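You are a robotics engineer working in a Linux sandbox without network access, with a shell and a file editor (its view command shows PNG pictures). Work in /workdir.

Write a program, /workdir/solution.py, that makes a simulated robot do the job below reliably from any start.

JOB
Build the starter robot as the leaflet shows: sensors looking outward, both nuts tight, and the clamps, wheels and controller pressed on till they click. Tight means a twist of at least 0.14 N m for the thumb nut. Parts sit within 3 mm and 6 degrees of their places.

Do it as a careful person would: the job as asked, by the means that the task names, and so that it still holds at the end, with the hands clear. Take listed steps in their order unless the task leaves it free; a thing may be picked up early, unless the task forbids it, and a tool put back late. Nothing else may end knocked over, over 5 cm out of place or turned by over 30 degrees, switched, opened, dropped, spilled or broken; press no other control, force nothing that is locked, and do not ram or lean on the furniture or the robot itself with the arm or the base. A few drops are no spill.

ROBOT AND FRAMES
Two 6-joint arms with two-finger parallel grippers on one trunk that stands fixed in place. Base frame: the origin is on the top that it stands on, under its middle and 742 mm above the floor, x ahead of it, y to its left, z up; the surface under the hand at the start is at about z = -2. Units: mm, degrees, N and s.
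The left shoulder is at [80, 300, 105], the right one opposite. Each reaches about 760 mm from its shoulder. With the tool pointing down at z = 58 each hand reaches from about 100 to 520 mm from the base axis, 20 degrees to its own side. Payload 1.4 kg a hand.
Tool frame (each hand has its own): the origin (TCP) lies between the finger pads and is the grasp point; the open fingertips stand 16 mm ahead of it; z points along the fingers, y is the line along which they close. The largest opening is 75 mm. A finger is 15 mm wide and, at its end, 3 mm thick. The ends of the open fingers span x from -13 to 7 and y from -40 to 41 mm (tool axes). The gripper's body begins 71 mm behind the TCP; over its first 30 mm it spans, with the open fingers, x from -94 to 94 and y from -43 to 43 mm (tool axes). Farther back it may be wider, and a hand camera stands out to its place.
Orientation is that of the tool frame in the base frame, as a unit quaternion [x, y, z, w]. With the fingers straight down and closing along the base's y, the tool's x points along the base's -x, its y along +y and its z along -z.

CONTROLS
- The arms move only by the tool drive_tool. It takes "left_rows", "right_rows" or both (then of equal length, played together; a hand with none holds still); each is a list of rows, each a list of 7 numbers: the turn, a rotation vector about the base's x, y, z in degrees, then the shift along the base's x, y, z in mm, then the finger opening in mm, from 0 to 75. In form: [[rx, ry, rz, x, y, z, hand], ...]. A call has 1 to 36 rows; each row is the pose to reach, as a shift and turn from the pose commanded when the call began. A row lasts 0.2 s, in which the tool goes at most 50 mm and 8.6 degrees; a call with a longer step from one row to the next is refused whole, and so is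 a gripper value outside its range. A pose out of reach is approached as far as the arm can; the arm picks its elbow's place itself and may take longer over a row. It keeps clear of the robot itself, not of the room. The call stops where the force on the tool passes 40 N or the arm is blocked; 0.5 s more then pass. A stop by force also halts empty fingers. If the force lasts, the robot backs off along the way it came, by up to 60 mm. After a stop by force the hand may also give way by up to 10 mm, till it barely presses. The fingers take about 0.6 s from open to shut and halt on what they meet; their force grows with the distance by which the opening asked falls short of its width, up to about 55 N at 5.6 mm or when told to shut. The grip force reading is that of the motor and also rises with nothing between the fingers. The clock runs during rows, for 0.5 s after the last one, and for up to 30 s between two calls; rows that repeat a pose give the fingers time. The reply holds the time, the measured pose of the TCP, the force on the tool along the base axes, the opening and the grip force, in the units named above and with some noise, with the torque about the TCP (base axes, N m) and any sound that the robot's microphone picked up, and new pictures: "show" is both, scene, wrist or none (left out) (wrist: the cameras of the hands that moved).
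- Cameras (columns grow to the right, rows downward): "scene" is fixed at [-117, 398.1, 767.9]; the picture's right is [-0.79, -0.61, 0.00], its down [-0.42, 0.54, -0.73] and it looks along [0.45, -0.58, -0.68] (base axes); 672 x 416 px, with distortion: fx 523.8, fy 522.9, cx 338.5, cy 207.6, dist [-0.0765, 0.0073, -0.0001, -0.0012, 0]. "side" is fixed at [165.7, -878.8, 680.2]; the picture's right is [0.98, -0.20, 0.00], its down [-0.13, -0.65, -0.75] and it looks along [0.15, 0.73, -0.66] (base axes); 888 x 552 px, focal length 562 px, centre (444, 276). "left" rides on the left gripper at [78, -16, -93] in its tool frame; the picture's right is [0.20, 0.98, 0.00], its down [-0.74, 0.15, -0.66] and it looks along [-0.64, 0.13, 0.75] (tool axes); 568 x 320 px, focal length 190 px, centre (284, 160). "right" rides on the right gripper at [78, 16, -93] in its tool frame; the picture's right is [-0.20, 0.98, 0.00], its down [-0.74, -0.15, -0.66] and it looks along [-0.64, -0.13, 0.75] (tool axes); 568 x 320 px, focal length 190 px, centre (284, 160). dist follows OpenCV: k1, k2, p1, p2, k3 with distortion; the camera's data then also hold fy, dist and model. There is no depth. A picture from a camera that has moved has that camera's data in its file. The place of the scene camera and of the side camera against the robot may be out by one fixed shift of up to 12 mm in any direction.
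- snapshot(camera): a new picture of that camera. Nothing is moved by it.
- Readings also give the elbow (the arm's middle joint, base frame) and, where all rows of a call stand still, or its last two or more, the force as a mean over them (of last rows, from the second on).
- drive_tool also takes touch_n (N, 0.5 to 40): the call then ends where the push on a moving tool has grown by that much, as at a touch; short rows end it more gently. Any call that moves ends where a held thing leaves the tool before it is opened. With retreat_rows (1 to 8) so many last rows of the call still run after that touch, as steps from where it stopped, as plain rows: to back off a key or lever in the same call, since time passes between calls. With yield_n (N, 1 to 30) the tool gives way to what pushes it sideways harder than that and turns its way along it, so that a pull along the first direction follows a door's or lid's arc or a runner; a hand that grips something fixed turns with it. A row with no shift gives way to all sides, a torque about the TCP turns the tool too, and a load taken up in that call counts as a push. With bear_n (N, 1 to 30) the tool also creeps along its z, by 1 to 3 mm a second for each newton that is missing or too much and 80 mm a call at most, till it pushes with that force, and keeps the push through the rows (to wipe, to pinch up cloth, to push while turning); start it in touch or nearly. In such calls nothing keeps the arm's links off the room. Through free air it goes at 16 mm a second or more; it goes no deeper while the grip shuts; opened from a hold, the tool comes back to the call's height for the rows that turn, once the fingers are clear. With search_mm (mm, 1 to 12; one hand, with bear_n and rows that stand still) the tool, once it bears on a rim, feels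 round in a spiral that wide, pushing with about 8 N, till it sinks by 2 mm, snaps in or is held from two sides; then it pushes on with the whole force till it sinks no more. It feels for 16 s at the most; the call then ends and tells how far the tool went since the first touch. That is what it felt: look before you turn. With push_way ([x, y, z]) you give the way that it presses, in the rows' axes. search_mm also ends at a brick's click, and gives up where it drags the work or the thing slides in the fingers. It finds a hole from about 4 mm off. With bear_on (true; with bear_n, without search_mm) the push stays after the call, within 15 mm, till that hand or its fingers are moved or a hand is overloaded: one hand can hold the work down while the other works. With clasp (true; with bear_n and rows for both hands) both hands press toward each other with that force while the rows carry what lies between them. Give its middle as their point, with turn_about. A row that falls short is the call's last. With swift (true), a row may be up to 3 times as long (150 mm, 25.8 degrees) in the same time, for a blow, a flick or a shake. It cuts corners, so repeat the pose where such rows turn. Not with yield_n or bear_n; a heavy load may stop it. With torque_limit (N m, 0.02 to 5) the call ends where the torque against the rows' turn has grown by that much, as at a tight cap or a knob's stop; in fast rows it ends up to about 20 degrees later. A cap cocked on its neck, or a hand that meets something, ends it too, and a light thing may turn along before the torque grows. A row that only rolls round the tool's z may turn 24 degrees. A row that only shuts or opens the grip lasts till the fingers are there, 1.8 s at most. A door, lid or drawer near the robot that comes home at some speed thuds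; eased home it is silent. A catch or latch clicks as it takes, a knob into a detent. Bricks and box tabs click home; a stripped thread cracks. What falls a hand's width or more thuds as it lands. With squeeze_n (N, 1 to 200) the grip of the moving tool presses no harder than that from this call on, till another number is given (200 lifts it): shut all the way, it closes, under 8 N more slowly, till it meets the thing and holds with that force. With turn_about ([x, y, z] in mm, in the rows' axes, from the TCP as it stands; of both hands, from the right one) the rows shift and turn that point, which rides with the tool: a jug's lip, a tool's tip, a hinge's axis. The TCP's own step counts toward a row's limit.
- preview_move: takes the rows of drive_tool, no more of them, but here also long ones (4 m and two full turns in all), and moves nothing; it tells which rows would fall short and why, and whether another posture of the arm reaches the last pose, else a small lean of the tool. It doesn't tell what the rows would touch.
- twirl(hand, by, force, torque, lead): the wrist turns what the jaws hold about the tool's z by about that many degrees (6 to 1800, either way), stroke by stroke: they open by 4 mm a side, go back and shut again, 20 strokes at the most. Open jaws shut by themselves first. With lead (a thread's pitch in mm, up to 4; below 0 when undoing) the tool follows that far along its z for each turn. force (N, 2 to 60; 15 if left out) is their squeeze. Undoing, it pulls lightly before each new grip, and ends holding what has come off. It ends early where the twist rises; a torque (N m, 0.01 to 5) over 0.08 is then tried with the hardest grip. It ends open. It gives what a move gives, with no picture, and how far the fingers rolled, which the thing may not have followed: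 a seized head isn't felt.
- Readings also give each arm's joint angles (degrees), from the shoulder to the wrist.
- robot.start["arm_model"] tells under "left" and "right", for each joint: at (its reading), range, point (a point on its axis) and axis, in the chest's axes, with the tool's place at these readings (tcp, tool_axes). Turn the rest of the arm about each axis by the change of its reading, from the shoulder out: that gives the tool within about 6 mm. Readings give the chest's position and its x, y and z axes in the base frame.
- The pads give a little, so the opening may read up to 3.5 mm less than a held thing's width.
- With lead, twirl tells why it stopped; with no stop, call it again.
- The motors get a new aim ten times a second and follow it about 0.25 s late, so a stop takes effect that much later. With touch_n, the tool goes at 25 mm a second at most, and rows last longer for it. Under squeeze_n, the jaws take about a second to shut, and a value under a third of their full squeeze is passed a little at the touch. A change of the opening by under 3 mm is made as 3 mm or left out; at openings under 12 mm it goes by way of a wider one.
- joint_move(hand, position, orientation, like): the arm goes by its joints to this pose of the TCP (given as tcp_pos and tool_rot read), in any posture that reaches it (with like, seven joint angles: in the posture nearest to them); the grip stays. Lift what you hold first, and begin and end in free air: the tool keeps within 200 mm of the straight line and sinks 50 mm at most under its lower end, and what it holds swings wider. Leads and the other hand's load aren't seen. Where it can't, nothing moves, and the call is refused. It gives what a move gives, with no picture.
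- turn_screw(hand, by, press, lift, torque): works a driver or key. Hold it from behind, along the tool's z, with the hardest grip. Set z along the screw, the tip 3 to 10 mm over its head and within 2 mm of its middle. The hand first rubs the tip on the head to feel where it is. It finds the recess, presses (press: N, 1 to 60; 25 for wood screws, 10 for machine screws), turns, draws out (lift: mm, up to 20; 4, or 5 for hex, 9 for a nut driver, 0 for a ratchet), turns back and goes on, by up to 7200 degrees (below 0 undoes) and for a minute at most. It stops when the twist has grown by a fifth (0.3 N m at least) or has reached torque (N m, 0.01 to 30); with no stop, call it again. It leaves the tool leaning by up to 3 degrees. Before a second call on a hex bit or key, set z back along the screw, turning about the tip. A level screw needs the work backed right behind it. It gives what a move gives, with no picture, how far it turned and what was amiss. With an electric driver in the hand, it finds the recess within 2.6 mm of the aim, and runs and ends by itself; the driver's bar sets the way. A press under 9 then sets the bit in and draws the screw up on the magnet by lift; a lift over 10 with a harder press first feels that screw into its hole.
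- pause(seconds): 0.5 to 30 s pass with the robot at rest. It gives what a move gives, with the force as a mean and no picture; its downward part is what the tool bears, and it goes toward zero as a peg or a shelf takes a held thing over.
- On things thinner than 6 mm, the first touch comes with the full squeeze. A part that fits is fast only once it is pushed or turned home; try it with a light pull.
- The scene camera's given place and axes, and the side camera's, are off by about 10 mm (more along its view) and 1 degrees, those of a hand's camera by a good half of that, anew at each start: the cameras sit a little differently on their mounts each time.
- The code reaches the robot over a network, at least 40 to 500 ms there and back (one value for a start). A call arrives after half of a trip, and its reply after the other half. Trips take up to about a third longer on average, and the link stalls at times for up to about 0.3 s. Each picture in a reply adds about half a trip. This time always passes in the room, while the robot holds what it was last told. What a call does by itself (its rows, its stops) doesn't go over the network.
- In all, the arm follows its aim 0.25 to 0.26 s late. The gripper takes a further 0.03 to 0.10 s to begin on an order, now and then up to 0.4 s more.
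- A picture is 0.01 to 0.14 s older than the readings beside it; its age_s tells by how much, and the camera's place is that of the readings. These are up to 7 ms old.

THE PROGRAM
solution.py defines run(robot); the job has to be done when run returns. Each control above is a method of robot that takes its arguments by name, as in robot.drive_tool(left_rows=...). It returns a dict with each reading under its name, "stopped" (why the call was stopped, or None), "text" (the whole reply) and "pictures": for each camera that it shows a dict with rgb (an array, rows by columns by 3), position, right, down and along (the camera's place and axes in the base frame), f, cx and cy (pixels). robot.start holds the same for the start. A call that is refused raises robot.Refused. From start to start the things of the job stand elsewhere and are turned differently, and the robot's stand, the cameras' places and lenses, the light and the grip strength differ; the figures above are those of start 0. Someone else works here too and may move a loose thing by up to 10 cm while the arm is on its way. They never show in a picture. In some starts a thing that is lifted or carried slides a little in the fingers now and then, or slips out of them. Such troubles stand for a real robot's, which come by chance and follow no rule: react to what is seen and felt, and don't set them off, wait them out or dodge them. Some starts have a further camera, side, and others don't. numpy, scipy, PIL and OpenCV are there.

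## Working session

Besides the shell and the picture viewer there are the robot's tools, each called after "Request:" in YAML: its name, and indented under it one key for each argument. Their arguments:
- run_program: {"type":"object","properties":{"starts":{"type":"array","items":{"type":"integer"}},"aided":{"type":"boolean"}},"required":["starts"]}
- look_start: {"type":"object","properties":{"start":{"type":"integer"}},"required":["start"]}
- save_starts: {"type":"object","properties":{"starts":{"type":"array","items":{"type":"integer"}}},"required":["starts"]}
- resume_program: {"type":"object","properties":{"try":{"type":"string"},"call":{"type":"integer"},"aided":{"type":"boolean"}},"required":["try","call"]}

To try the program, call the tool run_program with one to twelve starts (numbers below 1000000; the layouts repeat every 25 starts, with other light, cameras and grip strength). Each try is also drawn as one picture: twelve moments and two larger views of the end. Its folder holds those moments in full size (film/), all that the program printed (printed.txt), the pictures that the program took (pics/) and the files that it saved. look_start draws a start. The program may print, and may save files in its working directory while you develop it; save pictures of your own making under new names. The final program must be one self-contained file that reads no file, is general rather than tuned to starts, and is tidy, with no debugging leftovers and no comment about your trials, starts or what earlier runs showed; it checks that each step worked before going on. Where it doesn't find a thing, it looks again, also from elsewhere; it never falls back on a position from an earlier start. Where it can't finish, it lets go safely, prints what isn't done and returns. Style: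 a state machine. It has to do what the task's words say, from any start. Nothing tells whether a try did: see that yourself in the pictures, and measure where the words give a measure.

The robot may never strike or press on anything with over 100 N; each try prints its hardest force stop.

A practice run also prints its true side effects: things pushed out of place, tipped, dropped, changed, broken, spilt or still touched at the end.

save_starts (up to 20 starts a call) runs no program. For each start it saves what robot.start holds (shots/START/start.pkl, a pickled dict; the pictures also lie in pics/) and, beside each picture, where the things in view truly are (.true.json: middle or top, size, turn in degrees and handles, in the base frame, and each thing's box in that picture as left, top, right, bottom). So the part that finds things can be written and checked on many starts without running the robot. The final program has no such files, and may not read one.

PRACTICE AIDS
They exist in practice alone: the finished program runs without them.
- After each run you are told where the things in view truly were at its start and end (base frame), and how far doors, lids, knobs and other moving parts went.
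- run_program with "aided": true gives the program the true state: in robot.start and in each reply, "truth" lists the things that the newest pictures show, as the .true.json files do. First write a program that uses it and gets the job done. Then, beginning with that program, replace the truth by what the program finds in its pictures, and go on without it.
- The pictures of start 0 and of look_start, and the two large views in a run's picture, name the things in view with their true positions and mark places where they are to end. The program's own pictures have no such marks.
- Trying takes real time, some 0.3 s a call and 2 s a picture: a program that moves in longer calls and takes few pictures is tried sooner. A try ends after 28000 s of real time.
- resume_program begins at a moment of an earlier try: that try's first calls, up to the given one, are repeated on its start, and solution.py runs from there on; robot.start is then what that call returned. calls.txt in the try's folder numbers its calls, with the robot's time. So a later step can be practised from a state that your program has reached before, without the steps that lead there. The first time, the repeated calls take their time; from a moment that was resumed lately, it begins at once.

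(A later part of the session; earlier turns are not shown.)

```bash
cd /workdir && cat src/a_geometry.py src/b_solids.py src/c_shapes.py
```

```text
import collections
import functools
import itertools
import re
from dataclasses import dataclass, field

import cv2
import numpy as np
from scipy import ndimage
from scipy.spatial import ConvexHull
from scipy.spatial.transform import Rotation

# ------------------------------------------------------------------ poses (4 x 4, mm and degrees)

HANDS = ("left", "right")
RAD = np.pi / 180


def shift(x=0.0, y=0.0, z=0.0):
    pose = np.eye(4)
    pose[:3, 3] = x, y, z
    return pose


def turn(x=0.0, y=0.0, z=0.0):
    """The turn by a rotation vector."""
    pose = np.eye(4)
    pose[:3, :3] = cv2.Rodrigues(np.array([x, y, z], float) * RAD)[0]
    return pose


def inv(pose):
    out = np.eye(4)
    out[:3, :3] = pose[:3, :3].T
    out[:3, 3] = -pose[:3, :3].T @ pose[:3, 3]
    return out


def to_pose(step):
    """The pose for six numbers: a rotation vector, then a shift."""
    return shift(*step[3:]) @ turn(*step[:3])


def to_step(pose):
    return np.r_[Rotation.from_matrix(pose[:3, :3]).as_rotvec(degrees=True), pose[:3, 3]]


def carry(pose, points):
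    return np.asarray(points, float) @ pose[:3, :3].T + pose[:3, 3]


def length(vector):
    return np.linalg.norm(vector, axis=-1)


def unit(vector):
    return np.asarray(vector, float) / np.maximum(length(vector), 1e-9)[..., None]


def wrap(angle):
    return (angle + 180) % 360 - 180


def yaw_of(pose):
    return np.arctan2(pose[1, 0], pose[0, 0]) / RAD


def between(a, b, share):
    """The pose that share of the way from a to b."""
    return a @ to_pose(to_step(inv(a) @ b) * share)


def apart(a, b):
    """The turn and the shift from a to b, in the axes that both are given in."""
    return np.r_[to_step(b @ inv(a))[:3], b[:3, 3] - a[:3, 3]]


def moved(pose, step):
    """The pose turned about its own origin and shifted, in the axes that it is given in."""
    return shift(*pose[:3, 3]) @ to_pose(step) @ shift(*-pose[:3, 3]) @ pose


def restep(pose):
    """The matrix that turns a small step of a frame into the step of what rides on it at pose."""
    back, (x, y, z) = pose[:3, :3].T, pose[:3, 3]
    matrix = np.zeros((6, 6))
    matrix[:3, :3] = matrix[3:, 3:] = back
    matrix[3:, :3] = back @ [[0, z, -y], [-z, 0, x], [y, -x, 0]] * RAD
    return matrix


SAME = np.eye(4)
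DOWN = turn(y=180)

# ------------------------------------------------------------------ arm kinematics

BASE = {"left": np.array([60.0, 300.0, 105.0]), "right": np.array([60.0, -300.0, 105.0])}
LINKS = ((0, 0, 0), (20, 0, 0), (0, 0, 264), (-60, 0, 245), (0, 0, 74.05), (0, 0, 0))
AXES = (2, 1, 1, 1, 0, 2)
FLANGE = np.array([44.0, 0.0, 166.3])
LOWEST = np.array([-148.0, -88, 14, -88, -88, -118])
HIGHEST = np.array([148.0, 118, 175, 88, 88, 118])


def joint_frames(hand, joints):
    """The frames of the six joints and of the tool."""
    pose, frames = shift(*BASE[hand]), []
    for link, axis, angle in zip(LINKS, AXES, joints):
        pose = pose @ shift(*link) @ turn(*(np.eye(3)[axis] * angle))
        frames.append(pose)
    return frames + [pose @ shift(*FLANGE)]


def forward(hand, joints):
    return joint_frames(hand, joints)[-1]


def inverse(hand, pose):
    """The joint angles for one or many tool poses; beyond the reach the elbow's angle falls under its range."""
    x, y, z = np.moveaxis(pose[..., :3, 3] - pose[..., :3, :3] @ FLANGE - BASE[hand], -1, 0)
    swing = np.arctan2(y, x)
    cos, sin = np.cos(swing)[..., None], np.sin(swing)[..., None]
    ahead, aside = cos * pose[..., 0, :3] + sin * pose[..., 1, :3], cos * pose[..., 1, :3] - sin * pose[..., 0, :3]
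    pitch = np.arctan2(ahead[..., 2], pose[..., 2, 2]) % (2 * np.pi)
    side = -np.arcsin(np.clip(aside[..., 2], -1, 1))
    roll = np.arctan2(aside[..., 0], aside[..., 1])
    out = np.hypot(x, y) - LINKS[1][0] - LINKS[4][2] * np.sin(pitch)
    up = z - LINKS[4][2] * np.cos(pitch)
    upper, fore = LINKS[2][2], np.hypot(LINKS[3][0], LINKS[3][2])
    cosine = (out ** 2 + up ** 2 - upper ** 2 - fore ** 2) / (2 * upper * fore)
    bend = np.arccos(np.clip(cosine, -1, 1))
    shoulder = np.arctan2(out, up) - np.arctan2(fore * np.sin(bend), upper + fore * np.cos(bend))
    elbow = bend - np.arctan2(LINKS[3][0], LINKS[3][2]) - np.maximum(cosine - 1, 0)
    return np.stack([swing, shoulder, elbow, pitch - shoulder - elbow, side, roll], -1) / RAD


def gravity_torques(frames):
    """Roughly what the arm's weight puts on each joint, in N m."""
    masses = ((1, 1.3, (frames[1][:3, 3] + frames[2][:3, 3]) / 2), (2, 1.0, (frames[2][:3, 3] + frames[3][:3, 3]) / 2),
              (3, 0.8, frames[4][:3, 3]), (5, 0.8, carry(frames[5], (10, 0, 70))))
    torques = np.zeros(6)
    for index, (frame, axis) in enumerate(zip(frames, AXES)):
        moment = sum(mass * (place - frame[:3, 3]) for link, mass, place in masses if link >= index)
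        torques[index] = 0.00981 * (moment[0] * frame[1, axis] - moment[1] * frame[0, axis])
    return torques


def joint_room(joints):
    """How many degrees the joint nearest to its end has left."""
    return np.minimum(joints - LOWEST, HIGHEST - joints).min(-1)


# ------------------------------------------------------------------ solids made of convex pieces


def box(xs, ys, zs, colour):
    return prism([(xs[0], ys[0]), (xs[1], ys[0]), (xs[1], ys[1]), (xs[0], ys[1])], zs, colour)


def prism(outline, zs, colour):
    return np.array([[(x, y, z) for x, y in outline] for z in zs], float), colour


def cone(x, y, radii, zs, colour, sides=16):
    angles = np.arange(sides) * 2 * np.pi / sides
    return np.array([np.c_[x + radius * np.cos(angles), y + radius * np.sin(angles), np.full(sides, z)]
                     for radius, z in zip(radii, zs)]), colour


def rod(x, y, radius, zs, colour, sides=16):
    return cone(x, y, (radius, radius), zs, colour, sides)


def ball(x, y, z, radius, colour):
    bands = np.array([(-70, -25), (-25, 25), (25, 70)]) * RAD
    return [cone(x, y, radius * np.cos(band), z + radius * np.sin(band), colour, 8) for band in bands]


def rim(half_x, half_y, wall, zs, colour):
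    """Four walls round a rectangular pocket."""
    long = (-half_x - wall, half_x + wall)
    return ([box(long, (s * half_y, s * (half_y + wall)), zs, colour) for s in (-1, 1)] +
            [box((s * half_x, s * (half_x + wall)), (-half_y, half_y), zs, colour) for s in (-1, 1)])


def placed(pose, pieces):
    return [(carry(pose, rings), colour) for rings, colour in pieces]


def paired(pieces):
    """The pieces and their mirror image in x."""
    return pieces + placed(np.diag([-1.0, 1, 1, 1]), pieces)


class Solid:
    """A shape of convex pieces, each spanned between two rings of corners, with its faces and edges."""

    def __init__(self, pieces):
        self.pieces = pieces
        normals, offsets, colours, edges, pairs, self.first = [], [], [], [], [], [0]
        for (low, high), colour in pieces:
            count, first = len(low), self.first[-1]
            low_next, high_next = np.roll(low, -1, 0), np.roll(high, -1, 0)
            ways = unit(np.vstack([np.cross(high_next - low, high - low_next),
                                   np.cross(low, low_next).sum(0), np.cross(high, high_next).sum(0)]))
            middles = np.vstack([(low + low_next + high + high_next) / 4, low.mean(0), high.mean(0)])
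            ways *= np.sign(((middles - middles[-2:].mean(0)) * ways).sum(1))[:, None]
            sides = first + np.arange(count)
            normals.append(ways)
            offsets.append((ways * middles).sum(1))
            colours += [colour] * (count + 2)
            edges += [np.stack(ends, 1) for ends in ((low, low_next), (high, high_next), (low, high))]
            pairs += [np.c_[sides, np.full(count, first + count)], np.c_[sides, np.full(count, first + count + 1)],
                      np.c_[sides, np.roll(sides, 1)]]
            self.first.append(first + count + 2)
        self.normals, self.offsets, self.colours = np.vstack(normals), np.hstack(offsets), np.array(colours)
        self.edges, self.pairs = np.vstack(edges), np.vstack(pairs)
        self.sharp = (self.normals[self.pairs[:, 0]] * self.normals[self.pairs[:, 1]]).sum(1) < 0.6
        self.corners = np.vstack([rings.reshape(-1, 3) for rings, _ in pieces])
        self.first_corner = np.cumsum([0] + [rings.size // 3 for rings, _ in pieces[:-1]])
        self.low, self.high = self.corners.min(0), self.corners.max(0)
        self.middle = (self.low + self.high) / 2
        self.radius = length(self.corners - self.middle).max()

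    def cast(self, pose, rays):
        """For rays (x, y, 1) of a camera that sees the solid at pose: 1 / depth and the face met."""
        nearness, faces = np.zeros(len(rays)), np.zeros(len(rays), int)
        corners = carry(pose, self.corners)
        flat = corners[:, :2] / np.maximum(corners[:, 2:], 1e-3)
        some = np.flatnonzero(((rays[:, :2] > flat.min(0)) & (rays[:, :2] < flat.max(0))).all(1))
        if not len(some):
            return nearness, faces
        xs, ys = rays[some, 0], rays[some, 1]
        normals = self.normals @ pose[:3, :3].T
        offsets = self.offsets + normals @ pose[:3, 3] + 1e-9
        planes = normals / offsets[:, None]
        lows, highs = np.minimum.reduceat(flat, self.first_corner), np.maximum.reduceat(flat, self.first_corner)
        for first, last, low, high in zip(self.first, self.first[1:], lows, highs):
            inside = some[(xs > low[0]) & (xs < high[0]) & (ys > low[1]) & (ys < high[1])]
            front = offsets[first:last] < 0
            if len(inside) and front.any():
                meets = planes[first:last] @ rays[inside].T
                entry = meets[front].min(0)
                hit = entry > np.maximum(meets[~front].max(0), nearness[inside])
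                nearness[inside[hit]] = entry[hit]
                faces[inside[hit]] = first + np.flatnonzero(front)[meets[front][:, hit].argmin(0)]
        return nearness, faces

    def outline(self, pose, step):
        """Points every step (in ray units) on the edges that face the camera: their edge and share of it."""
        front = self.offsets + self.normals @ (pose[:3, :3].T @ pose[:3, 3]) < 0
        one, other = front[self.pairs].T
        ends = carry(pose, self.edges)
        shown = np.flatnonzero(((one != other) | (one & self.sharp)) & (ends[:, :, 2].min(1) > 5))
        flat = ends[shown, :, :2] / ends[shown, :, 2:]
        run = np.r_[0, np.cumsum(np.minimum(length(flat[:, 1] - flat[:, 0]), 3))]
        marks = np.arange(step / 2, run[-1], step)
        index = np.searchsorted(run, marks) - 1
        return shown[index], (marks - run[index]) / np.diff(run)[index]

    def on_edges(self, edges, shares):
        return self.edges[edges, 0] + shares[:, None] * (self.edges[edges, 1] - self.edges[edges, 0])

    def skeleton(self, step):
        """Points every step along all edges."""
        counts = np.ceil(length(self.edges[:, 1] - self.edges[:, 0]) / step).astype(int)
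        points = self.on_edges(np.repeat(np.arange(len(counts)), counts), np.hstack([np.arange(n) / n for n in counts]))
        return np.unique(points.round(1), axis=0)

    def distance(self, points, limit):
        """How near the nearest of the points comes, up to limit; under 0 inside."""
        near = points[((points > self.low - limit) & (points < self.high + limit)).all(1)]
        if not len(near):
            return limit
        return min(np.maximum.reduceat(self.normals @ near.T - self.offsets[:, None], self.first[:-1]).min(), limit)


# ------------------------------------------------------------------ the shapes of the kit, as they lie on the table

BLUE, NAVY, GREEN, RED = (0.25, 0.5, 1.0), (0.27, 0.3, 0.62), (0.2, 0.72, 0.36), (1.1, 0.2, 0.24)
ORANGE, YELLOW, BRASS, BRONZE = (1.25, 0.62, 0.22), (1.3, 1.05, 0.2), (1.0, 0.74, 0.26), (0.62, 0.47, 0.17)
WHITE, CREAM, STEEL, GLINT = (1.3, 1.3, 1.3), (1.25, 1.23, 1.15), (0.9, 0.9, 0.92), (1.9, 1.9, 1.9)
GREY, DARK, BLACK = (0.62, 0.62, 0.6), (0.33, 0.33, 0.35), (0.24, 0.23, 0.24)

PLATE = 12.2
AXLE = 27.5
POSTS = ((26.1, 6.5), (-26.1, 6.5), (33.05, 48.55), (-33.05, 48.55))
SLOTS = (shift(0, -52.55), shift(32.05, -42.5) @ turn(z=45), shift(-32.05, -42.5) @ turn(z=-45))
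ALONG_X = turn(y=90)

CHASSIS = Solid(paired([rod(*POSTS[2], 5, (0, PLATE - 3.5), DARK, 6)]) + placed(shift(z=PLATE), [
    prism([(-45.9, 59.5), (-45.9, -43.5), (-29.9, -59.5), (29.9, -59.5), (45.9, -43.5), (45.9, 59.5)], (-3.5, 0), BLUE),
    box((-5.75, 5.75), (AXLE - 11.05, AXLE + 11.05), (0, 9.5), BLUE),
    *placed(shift(y=-17.45), rim(22.5, 11.5, 2.3, (0, 4.3), BLUE)),
    *[piece for slot in SLOTS for piece in placed(slot, rim(7.2, 2.75, 2.6, (0, 7.9), BLUE))],
    *paired([*[box(xs, (AXLE + side * 8.4, AXLE + side * 11.15), (0, 6.8), BLUE)
               for xs in ((5.75, 16.4), (31.6, 45.5)) for side in (-1, 1)],
             box((42.4, 45.5), (AXLE - 8.4, AXLE + 8.4), (0, 5.1), BLUE),
             rod(*POSTS[0], 2.2, (0, 29), STEEL, 10), cone(*POSTS[0], (2.2, 1.3), (29, 31), STEEL, 10),
             rod(*POSTS[2], 2.4, (0, 35), STEEL, 10), cone(*POSTS[2], (2.4, 1.5), (35, 37.3), STEEL, 10)])]))
MOTOR = Solid(placed(shift(z=8) @ ALONG_X, [
    box((-7.2, 7.2), (-7.2, 7.2), (-18.2, -16.2), BLACK), box((-7.5, 7.5), (-7.5, 7.5), (-16.2, 3.4), STEEL),
    box((-8, 8), (-8, 8), (3.4, 18.1), BRASS), rod(0, 0, 1.4, (18.1, 33), GLINT, 8)]))
CLAMP = Solid([box((-9.4, -6.5), (-11.45, 11.45), (0, 13.8), ORANGE),
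               *[box((-6.5, 9.4), (side * 8.35, side * 11.45), (0, 13.8), ORANGE) for side in (-1, 1)]])
WHEEL = Solid(placed(shift(z=24) @ ALONG_X, [
    rod(0, 0, 20, (-5.4, 5.4), BLACK, 24), rod(0, 0, 16, (-5.9, 5.9), CREAM, 24), rod(0, 0, 2.8, (-5.92, -5.9), DARK, 12)]))
BATTERY = Solid([box((-21.9, 21.9), (-11, 11), (0, 15), YELLOW), box((-17, 17), (-8, 8), (15, 15.02), WHITE)])
SENSOR = Solid([box((-7, 7), (-2.5, 2.5), (0, 8), BLACK), box((-9, 9), (-3.9, 3.9), (8, 28), BLACK),
                box((-8.8, 8.8), (3.9, 4.1), (8.2, 27.8), GREEN),
                *ball(4.5, -5.9, 18.6, 3.4, RED), *ball(-4.5, -5.9, 18.6, 3.4, WHITE)])
SPACER = Solid([rod(0, 0, 6, (0, 23.9), CREAM), rod(0, 0, 2.9, (23.9, 23.92), GREY, 12)])
DECK = Solid([box((-41.9, 41.9), (-27.9, 27.9), (12, 14), GREEN), prism([(-5.5, -20.2), (0, -26.8), (5.5, -20.2)], (14, 14.02), WHITE),
              *paired([box((4.8, 10.4), (-17.4, 17.4), (14, 21.6), BLACK), box((20.7, 32.8), (-6.9, 5.2), (14, 15.1), DARK),
                       rod(37.2, -2, 2.5, (14, 19.6), STEEL, 10),
                       *[rod(x, y - AXLE, radius, (14, top), colour, 12) for x, y in POSTS[::2]
                         for radius, top, colour in ((4.85, 14.02, BRONZE), (2.8, 14.04, GREY))]])])
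NUT = Solid([rod(0, 0, 5.8, (0, 5.6), BRONZE), rod(0, 0, 11, (5.6, 15), BRASS, 20), rod(0, 0, 2.5, (15, 15.02), BLACK, 12)])
CONTROLLER = Solid([box((-10, 10), (-18.5, 18.5), (7, 8.6), NAVY), box((-6.8, 6.8), (-12.8, 4.5), (8.6, 17.6), STEEL),
                    box((-4, 4), (13, 18.8), (8.6, 11.8), WHITE), *paired([box((7, 8.2), (-15, 15), (0, 7), BRONZE)])])
LEAFLET = Solid([(np.array([[(x, 0, 0), (x, 190, 0), (x, 152, 264)] for x in (-214, 214)], float), CREAM)])

# ------------------------------------------------------------------ the gripper, in the tool's frame

MOUNTS = {"left": to_pose([-34.2, -28.0, 74.85, 78.2, -15.5, -92.3]), "right": to_pose([-29.45, -36.05, 96.8, 78.8, 15.9, -93.4])}
FINGER_RINGS = np.array([[(front, inner, z), (front - 0.04 * (outer - inner), outer, z), (back, outer, z), (back, inner, z)]
                         for z, front, back, inner, outer in ((16, 6.15, -5.05, -0.1, 2.85), (-10.9, 6.58, -30.07, 0.85, 7.4),
                                                              (-53.1, 7.18, -69.32, 4.1, 24.9), (-60.9, 7.29, -76.57, 4.7, 24.85))])


def fingers(gap):
    finger = placed(shift(y=gap / 2), [(FINGER_RINGS[index:index + 2], DARK) for index in range(3)])
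    return Solid(finger + placed(np.diag([1.0, -1, 1, 1]), finger))


def housing(hand, gap):
    side = 1 if hand == "left" else -1
    return Solid([box((-88, -6), (-48, 48), (-100, -63), DARK),
                  box((-18, 13), (side * (gap / 2 + 29), side * (gap / 2 - 30)), (-75, -55), DARK)])
```

```bash
cd /workdir && cat src/d_picture.py src/e_world.py src/f_kit.py
```

```text
# ------------------------------------------------------------------ matching solids with a picture

OPPONENT = np.array([[1 / 3, 1 / 3, 1 / 3], [1, -1, 0], [0.5, 0.5, -1]], np.float32)


def tones(colours):
    """Log brightness, red against green and yellow against blue."""
    return np.log(colours + 0.06) @ OPPONENT.T


class Picture:
    """A camera's picture, freed of distortion and scaled so that the table is about (1, 1, 1)."""

    def __init__(self, data):
        some = data["rgb"][::3, ::3].reshape(-1, 3).astype(float)
        pale = some[np.argsort(2 * some.min(1) - some.max(1))[len(some) * 3 // 5:]]
        white = np.maximum(np.median(pale, 0), 20)
        self.rgb = (data["rgb"] / white).astype(np.float32)
        self.f, self.centre = data["f"], np.array([data["cx"], data["cy"]]) - 0.5
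        if "dist" in data:
            lens = np.array([[self.f, 0, self.centre[0]], [0, self.f, self.centre[1]], [0, 0, 1]])
            self.rgb = cv2.undistort(self.rgb, lens, np.array(data["dist"], float))
        self.size = np.array(self.rgb.shape[1::-1])

    def project(self, points):
        return points[..., :2] / np.maximum(points[..., 2:], 1e-3) * self.f + self.centre

    def rays(self, pixels):
        return np.c_[(pixels - self.centre) / self.f, np.ones(len(pixels))]

    def holds(self, pixels, margin=2):
        return ((pixels > margin) & (pixels < self.size - 1 - margin)).all(-1)

    def sample(self, pixels):
        return cv2.remap(self.rgb, pixels.astype(np.float32), None, cv2.INTER_CUBIC, borderMode=cv2.BORDER_REPLICATE)


def render(scene, rays, up):
    """What the rays meet among (solid, pose) pairs: its index or -1, its depth and its shaded colour."""
    nearest, owner, colour = np.full(len(rays), 1e-4), np.full(len(rays), -1), np.ones((len(rays), 3))
    for index, (solid, pose) in enumerate(scene):
        nearness, faces = solid.cast(pose, rays)
        hit = np.flatnonzero(nearness > nearest)
        light = 0.62 + solid.normals[faces[hit]] @ (pose[:3, :3].T @ (0.28 * up - (0, 0, 0.13)))
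        nearest[hit], owner[hit], colour[hit] = nearness[hit], index, solid.colours[faces[hit]] * light[:, None]
    return owner, 1 / nearest, colour


class Match:
    """The edges that one solid of a scene should show, and the edges that the picture has near them."""

    PITCH = 0.5

    def __init__(self, picture, scene, index, up, reach, spacing=2.0):
        solid, pose = scene[index]
        self.picture, self.reach = picture, reach
        edges, shares = solid.outline(pose, spacing / picture.f)
        points = solid.on_edges(edges, shares)
        seen = carry(pose, points)
        pixels = picture.project(seen)
        along = unit(picture.project(carry(pose, solid.on_edges(edges, shares + 0.01))) - pixels)
        across = along[:, ::-1] * (1, -1)
        owner, depth, colour = render(scene, picture.rays(np.vstack([pixels + k * across for k in (-0.05, 0.05, -0.9, 0.9)])), up)
        owner, depth, colour = owner.reshape(4, -1), depth.reshape(4, -1), tones(colour).reshape(4, -1, 3)
        contrast = (colour[3] - colour[2]) * (1, 2, 2)
        hidden = ((depth[2:] < seen[:, 2] - 4) & (owner[2:] != index)).any(0) | (depth[:2].min(0) < seen[:, 2] - 0.8)
        keep = ~hidden & picture.holds(pixels) & (length(contrast) > 0.1) & (length(colour[1] - colour[0]) > 0.05)
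        self.count = int(keep.sum())
        self.edges, self.shares = edges[keep], shares[keep]
        self.points, self.pixels, self.across = points[keep], pixels[keep], across[keep]
        self.offsets, self.strengths = np.zeros((self.count, 1)), np.zeros((self.count, 1))
        self.trust = np.clip(length(contrast[keep]) / 0.8, 0.3, 1) * spacing / 2
        if self.count:
            self.find_edges(along[keep], contrast[keep])

    def find_edges(self, along, contrast):
        """The strongest steps of colour across each edge point, weighed by their likeness to the one expected."""
        steps = np.arange(-self.reach - 2, self.reach + 2.1, self.PITCH)
        line = self.pixels[:, None] + steps[:, None] * self.across[:, None]
        profile = np.maximum(sum(self.picture.sample(line + k * along[:, None]) for k in (-1, 0, 1)) / 3, 0)
        slope = length(profile[:, 4:-2] - profile[:, 2:-4])
        tone = tones(profile)
        change = (tone[:, 7:-1] - tone[:, 1:-7]) * (1, 2, 2)
        before, here, after = slope[:, :-2], slope[:, 1:-1], slope[:, 2:]
        clear = (here / (0.03 + 0.05 * profile[:, 4:-4].mean(2))) ** 2
        expected = length(contrast)[:, None]
        agreement = (change * contrast[:, None]).sum(2) / expected / np.maximum(length(change), 0.4 * expected)
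        doubt = np.clip(0.6 - 0.8 * expected, 0.03, 1)
        strength = clear / (1 + clear) * (doubt + (1 - doubt) * np.clip(agreement, 0, 1) ** 2)
        strength *= (here > before) & (here >= after)
        strength *= here / np.maximum(ndimage.maximum_filter1d(here * (strength > 0.3), 11, axis=1), here + 1e-6)
        places = steps[4:-4] + self.PITCH * (after - before) / np.maximum(2 * (2 * here - before - after), 1e-6)
        best = np.argsort(-strength, axis=1)[:, :2 + int(self.reach) // 2]
        self.offsets = np.clip(np.take_along_axis(places, best, 1), -self.reach, self.reach)
        self.strengths = np.take_along_axis(strength, best, 1)

    def moved(self, pose):
        """How far across itself each edge point lies with the solid at pose, and how that follows the pose."""
        seen = carry(pose, self.points)
        moves = ((self.picture.project(seen) - self.pixels) * self.across).sum(1)
        pull = np.c_[self.across, -(self.across * seen[:, :2]).sum(1) / seen[:, 2]] * (self.picture.f / seen[:, 2:])
        pull = pull @ pose[:3, :3]
        return moves, np.c_[np.cross(self.points, pull) * RAD, pull]

    def pull(self, pose, blur):
        """The normal equations (6 x 6 and 6) for a step of the pose, in its own frame, toward the edges."""
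        moves, slopes = self.moved(pose)
        misses = self.offsets - moves[:, None]
        shares = self.strengths * np.exp(-0.5 * (misses / blur) ** 2)
        shares *= (self.trust / (shares.sum(1) + 0.15) / (0.7 + blur ** 2))[:, None]
        return (slopes.T * shares.sum(1)) @ slopes, slopes.T @ (shares * misses).sum(1)

    def votes(self, moves, blur):
        """The summed support for each row of moves of the edge points."""
        steps = np.arange(-self.reach - 1, self.reach + 1.1, self.PITCH)
        table = (self.strengths[:, None] * np.exp(-0.5 * ((self.offsets[:, None] - steps[:, None]) / blur) ** 2)).max(2)
        table[:, [0, -1]] = 0
        cells = np.clip(np.rint((moves - steps[0]) / self.PITCH).astype(int), 0, len(steps) - 1)
        return table[np.arange(self.count), cells] @ self.trust

    def support(self, pose, blur=0.8):
        """The share of the edges that the picture bears out with the solid at pose."""
        misses = self.offsets - self.moved(pose)[0][:, None]
        return (self.strengths * np.exp(-0.5 * (misses / blur) ** 2)).max(1) @ self.trust / (self.trust.sum() + 1)


@dataclass
class Sighting:
    """A solid's pose in a camera, the share of its edges that was seen, and what they tell of a step of that pose."""
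    pose: np.ndarray
    support: float = 0.0
    count: int = 0
    weight: np.ndarray = None
    pull: np.ndarray = None


def sight(picture, scene, index, up, doubt):
    """Fits one solid of the scene to the picture, from a pose that is known up to the covariance doubt."""
    scene = list(scene)
    solid, guess = scene[index]
    pose, firmness = guess, np.linalg.inv(doubt + np.eye(6) * 1e-4)
    middle = carry(pose, solid.middle)
    slide = picture.f / middle[2] * np.c_[np.eye(2), -middle[:2] / middle[2]] @ pose[:3, :3] @ restep(shift(*solid.middle))[3:]
    scatter = slide @ doubt @ slide.T + np.eye(2) * 0.1
    stages = [(5, (1.8, 1.4, 1.1)), (3, (0.9, 0.7, 0.6, 0.6))]
    if np.trace(scatter) > 2:
        reach = int(min(3 * np.sqrt(np.trace(scatter)) + 2, 30))
        match = Match(picture, scene, index, up, reach)
        if match.count < 8:
            return Sighting(pose)
        moves = np.mgrid[-reach:reach + 1:1.3, -reach:reach + 1:1.3].reshape(2, -1).T
        blur = np.clip(np.sqrt(np.trace(doubt[:3, :3])) * RAD * solid.radius * picture.f / middle[2], 1.2, 3)
        oddness = (moves @ np.linalg.inv(scatter) * moves).sum(1)
        move = moves[(match.votes(moves @ match.across.T, blur) / (1 + oddness / 30)).argmax()]
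        pose = pose @ to_pose(doubt @ slide.T @ np.linalg.solve(scatter, move))
        stages = [(9, (3.5, 3, 2.5))] * int(blur > 1.5) + stages
    for reach, blurs in stages:
        scene[index] = solid, pose
        match = Match(picture, scene, index, up, reach)
        if match.count < 8:
            return Sighting(pose)
        for blur in blurs:
            weight, pull = match.pull(pose, blur)
            pose = pose @ to_pose(np.linalg.solve(weight + firmness, pull + firmness @ to_step(inv(pose) @ guess)))
    weight, pull = match.pull(pose, 0.6)
    soften = np.linalg.inv(np.eye(6) + weight @ shape_doubt(solid, pose))
    return Sighting(pose, match.support(pose), match.count, soften @ weight, soften @ pull)


def shape_doubt(solid, pose):
    """The covariance that slightly wrong edges leave in a fitted pose, however many of them are seen."""
    share = 0.2 / solid.radius
    depth = np.r_[0, 0, 0, share * (solid.middle - inv(pose)[:3, 3])]
    about = restep(shift(*-solid.middle))
    return about @ np.diag([(share / RAD) ** 2] * 3 + [0.1 ** 2] * 3) @ about.T + np.outer(depth, depth)


# ------------------------------------------------------------------ where the tools and the things truly are

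OFFSETS, SAG, STAND, SEATING, DRIFT = np.arange(30).reshape(5, 6)
ARM_SPREAD = np.ravel([(0.8, 1.0, 1.2, 1.8, 1.5, 4.5), (0.01, 0.04, 0.05, 0.3, 0.35, 0.01), (0.9, 0.9, 0.01, 3.5, 3.5, 2.5),
                       (0.2, 0.2, 0.01, 0.25, 0.15, 0.5), (0.15, 0.15, 0.15, 0.35, 0.35, 0.35)])
USUAL_SAG = np.array([0, 0.03, 0.04, 0.75, 0.8, 0])
USUAL_TORQUES = np.array([0, 7, 5, 0, 0, 0])
FIRST = {"left": 0, "right": len(ARM_SPREAD)}
TABLE = 2 * len(ARM_SPREAD)


class World:
    """A Kalman filter over the errors of the arms' readings, the table's height and each thing's x, y and yaw."""

    def __init__(self):
        self.state = np.r_[np.zeros(TABLE), -2.0]
        self.cov = np.diag(np.r_[ARM_SPREAD, ARM_SPREAD, 5.0] ** 2)

    @property
    def table(self):
        return self.state[TABLE]

    def new_place(self):
        self.state, self.cov = np.pad(self.state, (0, 3)), np.pad(self.cov, (0, 3))
        return np.arange(len(self.state) - 3, len(self.state))

    def put(self, place, pose, spread):
        """Forgets what was known of a place and starts it anew."""
        self.state[place] = pose[0, 3], pose[1, 3], yaw_of(pose)
        self.cov[place], self.cov[:, place] = 0, 0
        self.loosen(place, spread)

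    def loosen(self, place, spread):
        self.cov[place, place] += np.square(spread)

    def pose(self, place):
        x, y, yaw = self.state[place]
        return shift(x, y, self.table) @ turn(z=yaw)

    def travel(self, hand, degrees):
        """The part of an arm's error that depends on its posture fades as its joints move."""
        drift, kept = FIRST[hand] + DRIFT, 0.97 * np.exp(-degrees / 60)
        self.state[drift] *= kept
        self.cov[drift] *= kept
        self.cov[:, drift] *= kept
        self.cov[drift, drift] += (1 - kept ** 2) * ARM_SPREAD[DRIFT] ** 2

    def errors(self, hand, joints):
        """The errors of the joints, of the arm's stand and of the tool's seat at these readings."""
        state = self.state[FIRST[hand]:]
        torques = gravity_torques(joint_frames(hand, joints)) - USUAL_TORQUES
        return (state[OFFSETS] + (USUAL_SAG + state[SAG]) * torques,
                shift(*BASE[hand]) @ to_pose(state[STAND]) @ shift(*-BASE[hand]), to_pose(state[SEATING] + state[DRIFT]))

    def tool(self, hand, joints):
        off, stand, seat = self.errors(hand, joints)
        return stand @ forward(hand, joints + off) @ seat

    def joints(self, hand, pose):
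        """What the joints read with the tool truly at pose."""
        off, stand, seat = self.errors(hand, inverse(hand, pose))
        return inverse(hand, inv(stand) @ pose @ inv(seat)) - off

    def slopes(self, hand, joints, place, pose):
        """How the state steps a thing at pose, which rides on place, against the tool."""
        slopes, first = np.zeros((6, len(self.state))), FIRST[hand]
        frames = joint_frames(hand, joints + self.errors(hand, joints)[0])
        axes = -np.array([restep(inv(frame) @ pose)[:, axis] for frame, axis in zip(frames, AXES)]).T
        slopes[:, first + OFFSETS], slopes[:, first + SAG] = axes, axes * (gravity_torques(frames) - USUAL_TORQUES)
        slopes[:, first + STAND] = -restep(shift(*-BASE[hand]) @ pose)
        slopes[:, first + SEATING] = slopes[:, first + DRIFT] = -restep(inv(frames[-1]) @ pose)
        slopes[:, np.r_[place, TABLE]] = restep(inv(shift(*self.pose(place)[:3, 3])) @ pose)[:, [3, 4, 2, 5]]
        return slopes

    def learn(self, slopes, weight, pull):
        """Takes in normal equations for a step that follows the state by slopes."""
        cross = self.cov @ slopes.T
        gain = cross @ np.linalg.inv(np.eye(len(pull)) + weight @ slopes @ cross)
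        self.state = self.state + gain @ pull
        self.cov = self.cov - gain @ weight @ cross.T
        self.cov = (self.cov + self.cov.T) / 2


# ------------------------------------------------------------------ the kit: how its parts lie, are held and go together

PAD = 10.0


@dataclass(eq=False)
class Pinch:
    """Where the pads take a part: they close along the frame's y, and the hand comes from its z if it can."""
    frame: np.ndarray
    width: float
    cost: float = 0.0


@dataclass(eq=False)
class Grasp:
    """A pinch and the tool's pose for it, in the part's frame."""
    pinch: Pinch
    tool: np.ndarray


@dataclass(eq=False)
class Kind:
    name: str
    solid: Solid
    pinches: list
    twins: list = field(default_factory=lambda: [SAME])
    falls: list = field(default_factory=list)

    def __post_init__(self):
        self.skeleton = self.solid.skeleton(3 if self.solid.radius < 100 else 30)
        self.rests = [SAME] + [shift(*-carry(fall, self.solid.middle)[:2], -carry(fall, self.solid.corners)[:, 2].min()) @ fall
                               for fall in self.falls]
        self.grasps = [Grasp(pinch, pinch.frame @ turn(z=flip) @ turn(y=tilt) @ DOWN @ shift(z=-PAD))
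                       for pinch in self.pinches for flip in (0, 180) for tilt in np.arange(-180, 180, 11.25)]


@dataclass(eq=False)
class Seat:
    """A part's pose on the chassis, how far from it the two first meet, and along which way."""
    kind: Kind
    pose: np.ndarray
    entry: float
    way: tuple = (0, 0, 1)


@dataclass(eq=False)
class Thing:
    """A thing rides at offset on a place of the world, or in the tool of the arm that holds it."""
    kind: Kind
    place: np.ndarray
    offset: np.ndarray
    seat: Seat = None


def spins(axis, count, height=0.0):
    return [shift(z=height) @ turn(**{axis: 360 * index / count}) @ shift(z=-height) for index in range(count)]


ACROSS = turn(z=90)
KINDS = {kind.name: kind for kind in (
    Kind("chassis", CHASSIS, [Pinch(shift(0, POSTS[0][1], PLATE + 23) @ ACROSS, 56.5)]),
    Kind("motor", MOTOR, [Pinch(shift(0, 0, 14.5), 16)], spins("x", 4, 8)),
    Kind("clamp", CLAMP, [Pinch(shift(-6, 0, 6.9) @ turn(y=-90), 23)], spins("x", 2, 6.9), [turn(y=90), turn(y=-90), turn(x=90)]),
    Kind("wheel", WHEEL, [Pinch(shift(z=24), 40), Pinch(shift(z=38) @ ACROSS, 12, 30)], spins("x", 24, 24), [turn(y=90), turn(y=-90)]),
    Kind("battery", BATTERY, [Pinch(shift(z=12), 22), Pinch(shift(z=12) @ ACROSS, 44, 10)], spins("z", 2), [turn(x=90), turn(x=180)]),
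    Kind("sensor", SENSOR, [Pinch(shift(z=20) @ ACROSS, 18)], falls=[turn(x=-93), turn(x=70), turn(y=90), turn(y=-90)]),
    Kind("spacer", SPACER, [Pinch(shift(z=21), 12)], spins("z", 24), [turn(x=90)]),
    Kind("deck", DECK, [Pinch(shift(z=14), 56), Pinch(shift(z=21.5) @ ACROSS, 21, 3)], falls=[SAME]),
    Kind("nut", NUT, [Pinch(shift(z=11), 22)], spins("z", 24), [turn(x=180), turn(x=90)]),
    Kind("controller", CONTROLLER, [Pinch(shift(0, -3, 15.8) @ ACROSS, 13.6)], falls=[turn(y=180), turn(y=110), turn(y=-110)]),
    Kind("leaflet", LEAFLET, []))}

SIDES = ((1, SAME), (-1, turn(z=180)))
SEATS = [Seat(KINDS[name], shift(z=PLATE) @ pose, *rest) for name, pose, *rest in (
    *[("motor", shift(24 * side, AXLE) @ facing, 9.3) for side, facing in SIDES],
    *[("clamp", shift(24 * side, AXLE, 9.6) @ turn(y=90) @ shift(z=-6.9), 16) for side, _ in SIDES],
    *[("wheel", shift(53 * side, AXLE, -16) @ facing, 10, (side, 0, 0)) for side, facing in SIDES],
    ("battery", shift(y=-17.5), 4.3),
    *[("sensor", slot, 7.7) for slot in SLOTS],
    *[("spacer", shift(x, y), 36 if y > AXLE else 29.3) for x, y in POSTS],
    ("deck", shift(0, AXLE, 12), 12),
    *[("nut", shift(x, y, 26), 10) for x, y in POSTS[2:]],
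    ("controller", shift(0, AXLE, 26.6), 7))]
```

```bash
cd /workdir && cat src/g_arms.py src/h_room.py src/i_eyes.py
```

```text
# ------------------------------------------------------------------ moving one arm

READING_SIGNS = {"left": np.array([-1, 1, 1, 1, -1, -1]), "right": np.ones(6)}
STIFFNESS = np.array([100.0, 100, 100, 10, 10, 10])
WIDE = 75.0


class Trouble(Exception):
    """A step did not work out."""


class Arm:
    """One arm with its readings, its camera and what it holds. Poses given to it are true ones."""

    def __init__(self, hand, world, call):
        self.hand, self.world, self.call = hand, world, call
        self.joints = self.held = self.pinch = self.first_hold = None
        self.gap = self.opening = WIDE
        self.force = self.torque = np.zeros(3)
        self.mount, self.lag = MOUNTS[hand], np.zeros(6)

    def read(self, reply):
        angles = np.array(reply[self.hand + "_joint angles"])[[0, 1, 3, 4, 5, 6]] - (0, 0, 0, 0, 90, 0)
        pose = shift(*reply[self.hand + "_tcp_pos"])
        pose[:3, :3] = Rotation.from_quat(reply[self.hand + "_tool_rot"]).as_matrix()
        pose[:3, :3] = between(forward(self.hand, angles * READING_SIGNS[self.hand]), pose, 0.4)[:3, :3]
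        joints = inverse(self.hand, pose)
        if self.joints is not None and np.abs(joints - self.joints).max() > 0.3:
            self.world.travel(self.hand, np.abs(joints - self.joints).max())
        self.joints, self.gap = joints, reply[self.hand + "_finger_gap"]
        self.force = np.array(reply.get(self.hand + "_mean force", reply[self.hand + "_force"]))
        self.torque = np.array(reply[self.hand + "_torque"])

    @property
    def tool(self):
        return self.world.tool(self.hand, self.joints)

    @property
    def camera(self):
        return self.tool @ self.mount

    def joints_for(self, pose):
        return self.world.joints(self.hand, pose)

    def play(self, postures, opening=None, show=None, **options):
        """One row for each posture. Rows count from where the tool is, so what it falls short adds up in lag."""
        if opening is not None:
            self.opening = float(np.clip(opening, 0, WIDE))
        poses = [forward(self.hand, joints) for joints in [self.joints, *postures]]
        while len(poses) > 1:
            start, part, poses = poses[0], poses[1:37], poses[36:]
            rows = [np.r_[apart(start, pose), self.opening].tolist() for pose in part]
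            if show and len(poses) < 2:
                options["show"] = show
            reply = self.call("drive_tool", **{self.hand + "_rows": rows}, **options)
            if reply["stopped"] or "out of reach" in reply["text"]:
                self.lag = np.zeros(6)
                return reply
        self.lag = self.lag + apart(forward(self.hand, self.joints), part[-1])
        return reply

    def ease(self, lag, **options):
        """Takes back the push that has built up since the command led the tool by lag."""
        step, pose = lag - self.lag, forward(self.hand, self.joints)
        shares = np.linspace(0, 1, int(max(length(step[3:]) / 6, length(step[:3]) / 3)) + 2)[1:]
        return self.play([inverse(self.hand, moved(pose, step * share)) for share in shares], **options)

    def line(self, goal, pace=20.0, start=None):
        """The postures on the straight way to goal, pace mm apart at most."""
        start = self.tool if start is None else start
        step = to_step(inv(start) @ goal)
        count = int(max(length(step[:3]) / min(8, pace / 2), length(step[3:]) / pace)) + 1
        return [self.joints_for(between(start, goal, (index + 1) / count)) for index in range(count)]

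    def move(self, goal, pace=20.0, **options):
        postures = self.line(goal, pace)
        return self.play(postures + postures[-1:] * ("show" in options), **options)

    def grip(self, opening, **options):
        return self.play([self.joints], opening, **options)

    def strained(self, force):
        """The posture to ask for so that the soft joints push with this force where the tool is now."""
        frames = joint_frames(self.hand, self.joints)
        tip = carry(frames[-1], (0, 0, 16))
        torques = np.array([np.cross(tip - frame[:3, 3], force) @ frame[:3, axis] for frame, axis in zip(frames, AXES)])
        return self.joints + torques / 1000 / STIFFNESS / RAD


# ------------------------------------------------------------------ the room that the arms have

HAND_HULL = Solid([box((-92, 13), (-50, 50), (-110, -55), DARK), box((-88, -55), (-45, 45), (-60, -45), DARK),
                   box((55, 97), (-36, 36), (-130, -82), DARK), rod(-44, 0, 36, (-250, -110), DARK, 8)])
HAND_POINTS = HAND_HULL.skeleton(12)
FIXTURES = Solid([rod(0, 0, 62, (0, 120), DARK), rod(-15, 0, 40, (120, 700), DARK),
                  *[rod(*BASE[hand][:2], 55, (0, 170), DARK) for hand in HANDS],
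                  *[box((20, 100), (BASE[hand][1] - 102, BASE[hand][1] + 102), (0, 10), DARK) for hand in HANDS]])
AMPLE = 15.0
DRAWN_IN, TUCKED = (2, 99, 79), (-32, 112, 85)


def folded(joints, fold):
    """The posture with the same swing and a like roll in which the shoulder, elbow and wrist take this fold."""
    return np.r_[joints[0], fold, 0, np.clip(joints[5], -45, 45)]


def link_points(hand, joints):
    """Points along the middle of an arm, from its shoulder to its camera."""
    frames = joint_frames(hand, joints)
    marks = [frame[:3, 3] for frame in frames[1:5]] + list(carry(frames[-1], [(-50, 0, -70), (0, 0, -25), (55, 0, -95)]))
    return np.vstack([np.linspace(a, b, int(length(b - a) / 35) + 2) for a, b in zip(marks, marks[1:])])


@functools.lru_cache(maxsize=None)
def finger_shape(gap):
    solid = fingers(gap)
    return solid, solid.skeleton(3)


def gap_between(one, other, pose):
    """The distance between two (solid, points) pairs, the other at pose in the frame of the one."""
    if length(carry(pose, other[0].middle) - one[0].middle) > one[0].radius + other[0].radius + 2 * AMPLE:
        return 2 * AMPLE
    return min(one[0].distance(carry(pose, other[1]), 2 * AMPLE), other[0].distance(carry(inv(pose), one[1]), 2 * AMPLE))


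def postures_between(hand, start, goal, pace):
    """Postures evenly spaced in the joints, so that the tool goes about pace mm from one to the next."""
    poses = [forward(hand, joints) for joints in np.linspace(start, goal, 7)]
    steps = np.array([to_step(inv(a) @ b) for a, b in zip(poses, poses[1:])])
    count = int(6 * max(length(steps[:, 3:]).max(), 5.8 * length(steps[:, :3]).max()) / pace) + 1
    return list(np.linspace(start, goal, count + 1)[1:])


class Room:
    """The arms and the things, and the free ways among them."""

    def __init__(self, robot):
        self.robot, self.world, self.things = robot, World(), []
        self.arms = [Arm(hand, self.world, self.call) for hand in HANDS]
        self.take_in(robot.start)

    def take_in(self, reply):
        for arm in self.arms:
            arm.read(reply)
        return reply

    def call(self, control, **arguments):
        try:
            return self.take_in(getattr(self.robot, control)(**arguments))
        except self.robot.Refused as refusal:
            raise Trouble(f"{control} was refused: {refusal}")

    def other(self, arm):
        return self.arms[arm is self.arms[0]]

    def holder(self, thing):
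        return next((arm for arm in self.arms if arm.held is thing), None)

    def pose(self, thing):
        arm = self.holder(thing)
        return (arm.tool if arm else self.world.pose(thing.place)) @ thing.offset

    def add(self, kind, rest, pose, spread):
        thing = Thing(kind, self.world.new_place(), rest)
        self.world.put(thing.place, pose @ inv(rest), spread)
        self.things.append(thing)
        return thing

    def obstacles(self, *ignored):
        return [(thing.kind, self.pose(thing)) for thing in self.things if thing not in ignored and not self.holder(thing)]

    def clearance(self, arm, tool, gap, obstacles, load=None):
        """How many mm the arm has to spare with its tool at this pose; the fingers need none, the rest some."""
        table, back, hand, tips = self.world.table, inv(tool), (HAND_HULL, HAND_POINTS), finger_shape(round(gap))
        hull = carry(tool, HAND_POINTS)
        spare = [AMPLE, carry(tool, tips[0].corners)[:, 2].min() - table, hull[:, 2].min() - table - 3,
                 FIXTURES.distance(np.vstack([hull, carry(tool, tips[0].corners)]), 2 * AMPLE) - 6]
        if load:
            spare.append(carry(tool @ load.offset, load.kind.solid.corners)[:, 2].min() - table)
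        for kind, pose in obstacles:
            shape, tall = (kind.solid, kind.skeleton), kind.name == "leaflet"
            spare += [gap_between(tips, shape, back @ pose) - 8 * tall, gap_between(hand, shape, back @ pose) - 3 - 8 * tall]
            if tall:
                spare.append(kind.solid.distance(carry(inv(pose), link_points(arm.hand, inverse(arm.hand, tool))[:-8]), 80) - 50)
            if load:
                spare.append(gap_between((load.kind.solid, load.kind.skeleton), shape, inv(load.offset) @ back @ pose))
        return min(spare)

    def arms_apart(self, arm, joints):
        other = self.other(arm)
        return length(link_points(arm.hand, joints)[:, None] - link_points(other.hand, other.joints)).min() - 110

    def raised(self, arm, joints, height):
        """The posture with the tool lifted to this height."""
        pose = forward(arm.hand, joints)
        return np.clip(inverse(arm.hand, shift(z=max(height - pose[2, 3], 0)) @ pose), LOWEST + 4, HIGHEST - 4)

    def route(self, arm, goal, gap):
        """Postures that lead to the posture goal through free air."""
        start, obstacles = arm.joints, self.obstacles()

        def spare(joints):
            return self.clearance(arm, self.world.tool(arm.hand, joints), gap, obstacles, arm.held)

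        needed = min(10, spare(start) - 1, spare(goal) - 1)
        detours = [[]] + [[self.raised(arm, start, height), *drawn_in, self.raised(arm, goal, height)]
                          for drawn_in in ([], *([folded(joints, fold) for joints in (start, goal)] for fold in (DRAWN_IN, TUCKED)))
                          for height in (85, 110, 140)]
        for detour in detours:
            marks = [start, *detour, goal]
            if all(spare(joints) >= needed for a, b in zip(marks, marks[1:]) for joints in postures_between(arm.hand, a, b, 16)):
                return [joints for a, b in zip(marks, marks[1:]) for joints in postures_between(arm.hand, a, b, 44) + [b]]
        raise Trouble(f"the {arm.hand} arm has no free way")

    def travel(self, arm, goal, opening=None, **options):
        """Takes the arm to the posture goal; the other arm first gets out of its way."""
        postures = self.route(arm, goal, max(arm.gap, opening or 0))
        if min(self.arms_apart(arm, joints) for joints in postures) < 70:
            self.park(self.other(arm))
        return self.follow(arm, postures, opening, **options)

    def follow(self, arm, postures, opening=None, **options):
        reply = arm.play(postures, opening, **options)
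        if reply["stopped"] or np.abs(arm.joints - postures[-1]).max() > 6:
            raise Trouble(f"the {arm.hand} arm did not arrive")
        return reply

    def park(self, arm):
        self.follow(arm, self.route(arm, folded(np.zeros(6), TUCKED), arm.gap))


# ------------------------------------------------------------------ keeping track of things with the hand cameras

SEEN, WELL_SEEN = 0.3, 0.5
NUDGES = np.array([(0, 0, 0), (2, 2, 2), (7, 7, 5)])
FIRM_HOLD = np.array([0.7, 1.2, 0.8, 0.8, 0.2, 0.4])
SLID_HOLD = np.array([2.0, 10.0, 2.0, 4.0, 0.4, 4.0])


class Watcher(Room):
    def find_mount(self, arm, pictures):
        """Finds how the camera sits on the hand from the fingers in (picture, gap, up) triples."""
        usual = pose = inv(MOUNTS[arm.hand])
        firmness = 1 / np.array([0.4, 0.4, 0.4, 3, 3, 7]) ** 2
        for reach, blur in ((24, 10), (20, 8), (14, 5), (10, 3), (6, 2), (4, 1), (3, 0.6)):
            matches = [Match(picture, [(fingers(gap), pose), (housing(arm.hand, gap), pose)], 0, up, reach)
                       for picture, gap, up in pictures]
            for _ in range(4):
                back = restep(inv(pose))
                weight, pull = (np.mean(terms, 0) for terms in zip(*[match.pull(pose, blur) for match in matches]))
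                pose = pose @ to_pose(np.linalg.solve(weight + (back.T * firmness) @ back,
                                                      pull + back.T @ (firmness * to_step(usual @ inv(pose)))))
        arm.mount = inv(pose)

    def in_view(self, arm, picture, farthest):
        """The things that the picture should show, the largest first."""
        sizes = {}
        for thing in self.things:
            middle = carry(inv(arm.camera) @ self.pose(thing), thing.kind.solid.middle)
            size = thing.kind.solid.radius / max(middle[2], 1) * picture.f
            if middle[2] > 30 and length(middle) < farthest + thing.kind.solid.radius and picture.holds(picture.project(middle), -size / 2):
                sizes[thing] = size
        return sorted(sizes, key=sizes.get, reverse=True)

    def scene(self, arm, things):
        view, hand = inv(arm.camera), inv(arm.mount)
        return ([(thing.kind.solid, view @ self.pose(thing)) for thing in things] +
                [(fingers(arm.gap), hand), (housing(arm.hand, arm.gap), hand)])

    def track(self, arm, picture, things, thing, nudges):
        """Fits a thing on the table where it is expected, or else as if nudged, and learns from it; gives its support."""
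        scene, index = self.scene(arm, things), things.index(thing)
        slopes = self.world.slopes(arm.hand, arm.joints, thing.place, self.pose(thing))
        doubt, own = slopes @ self.world.cov @ slopes.T, slopes[:, thing.place]
        best, best_nudge = Sighting(SAME), nudges[0]
        for nudge in nudges:
            seen = sight(picture, scene, index, arm.camera[2, :3], 2 * doubt + own * nudge ** 2 @ own.T)
            if seen.count > 15 and seen.support > 1.12 * best.support:
                best, best_nudge = seen, nudge
            if best.support > WELL_SEEN:
                break
        if best.support > SEEN:
            self.world.loosen(thing.place, best_nudge)
            self.world.learn(slopes, best.weight, best.pull + best.weight @ to_step(inv(scene[index][1]) @ best.pose))
        return best.support

    def track_held(self, arm, picture, things):
        """Fits the thing in the fingers, which may have slid; gives its support."""
        thing = arm.held
        thing.offset = arm.first_hold
        scene, about_pads = self.scene(arm, things), restep(shift(z=-PAD) @ thing.offset)
        firm, slid = (sight(picture, scene, things.index(thing), arm.camera[2, :3], about_pads * spread ** 2 @ about_pads.T)
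                      for spread in (FIRM_HOLD, SLID_HOLD))
        if slid.support > max(SEEN, 1.2 * firm.support):
            arm.first_hold, firm = arm.mount @ slid.pose, slid
        thing.offset = arm.mount @ firm.pose
        return firm.support

    def look(self, arm, reply, *wanted):
        """Takes in the picture of a reply; gives the support of each thing that it tried."""
        picture = Picture(reply["pictures"][arm.hand])
        things = self.in_view(arm, picture, 300)
        loose = [thing for thing in things if not thing.seat and not self.holder(thing) and thing not in wanted]
        supports = {thing: self.track(arm, picture, things, thing, NUDGES if thing in wanted else NUDGES[:1])
                    for thing in [*wanted, *loose[:3]] if thing in things}
        if arm.held in things:
            supports[arm.held] = self.track_held(arm, picture, things)
        return collections.defaultdict(float, supports)
```

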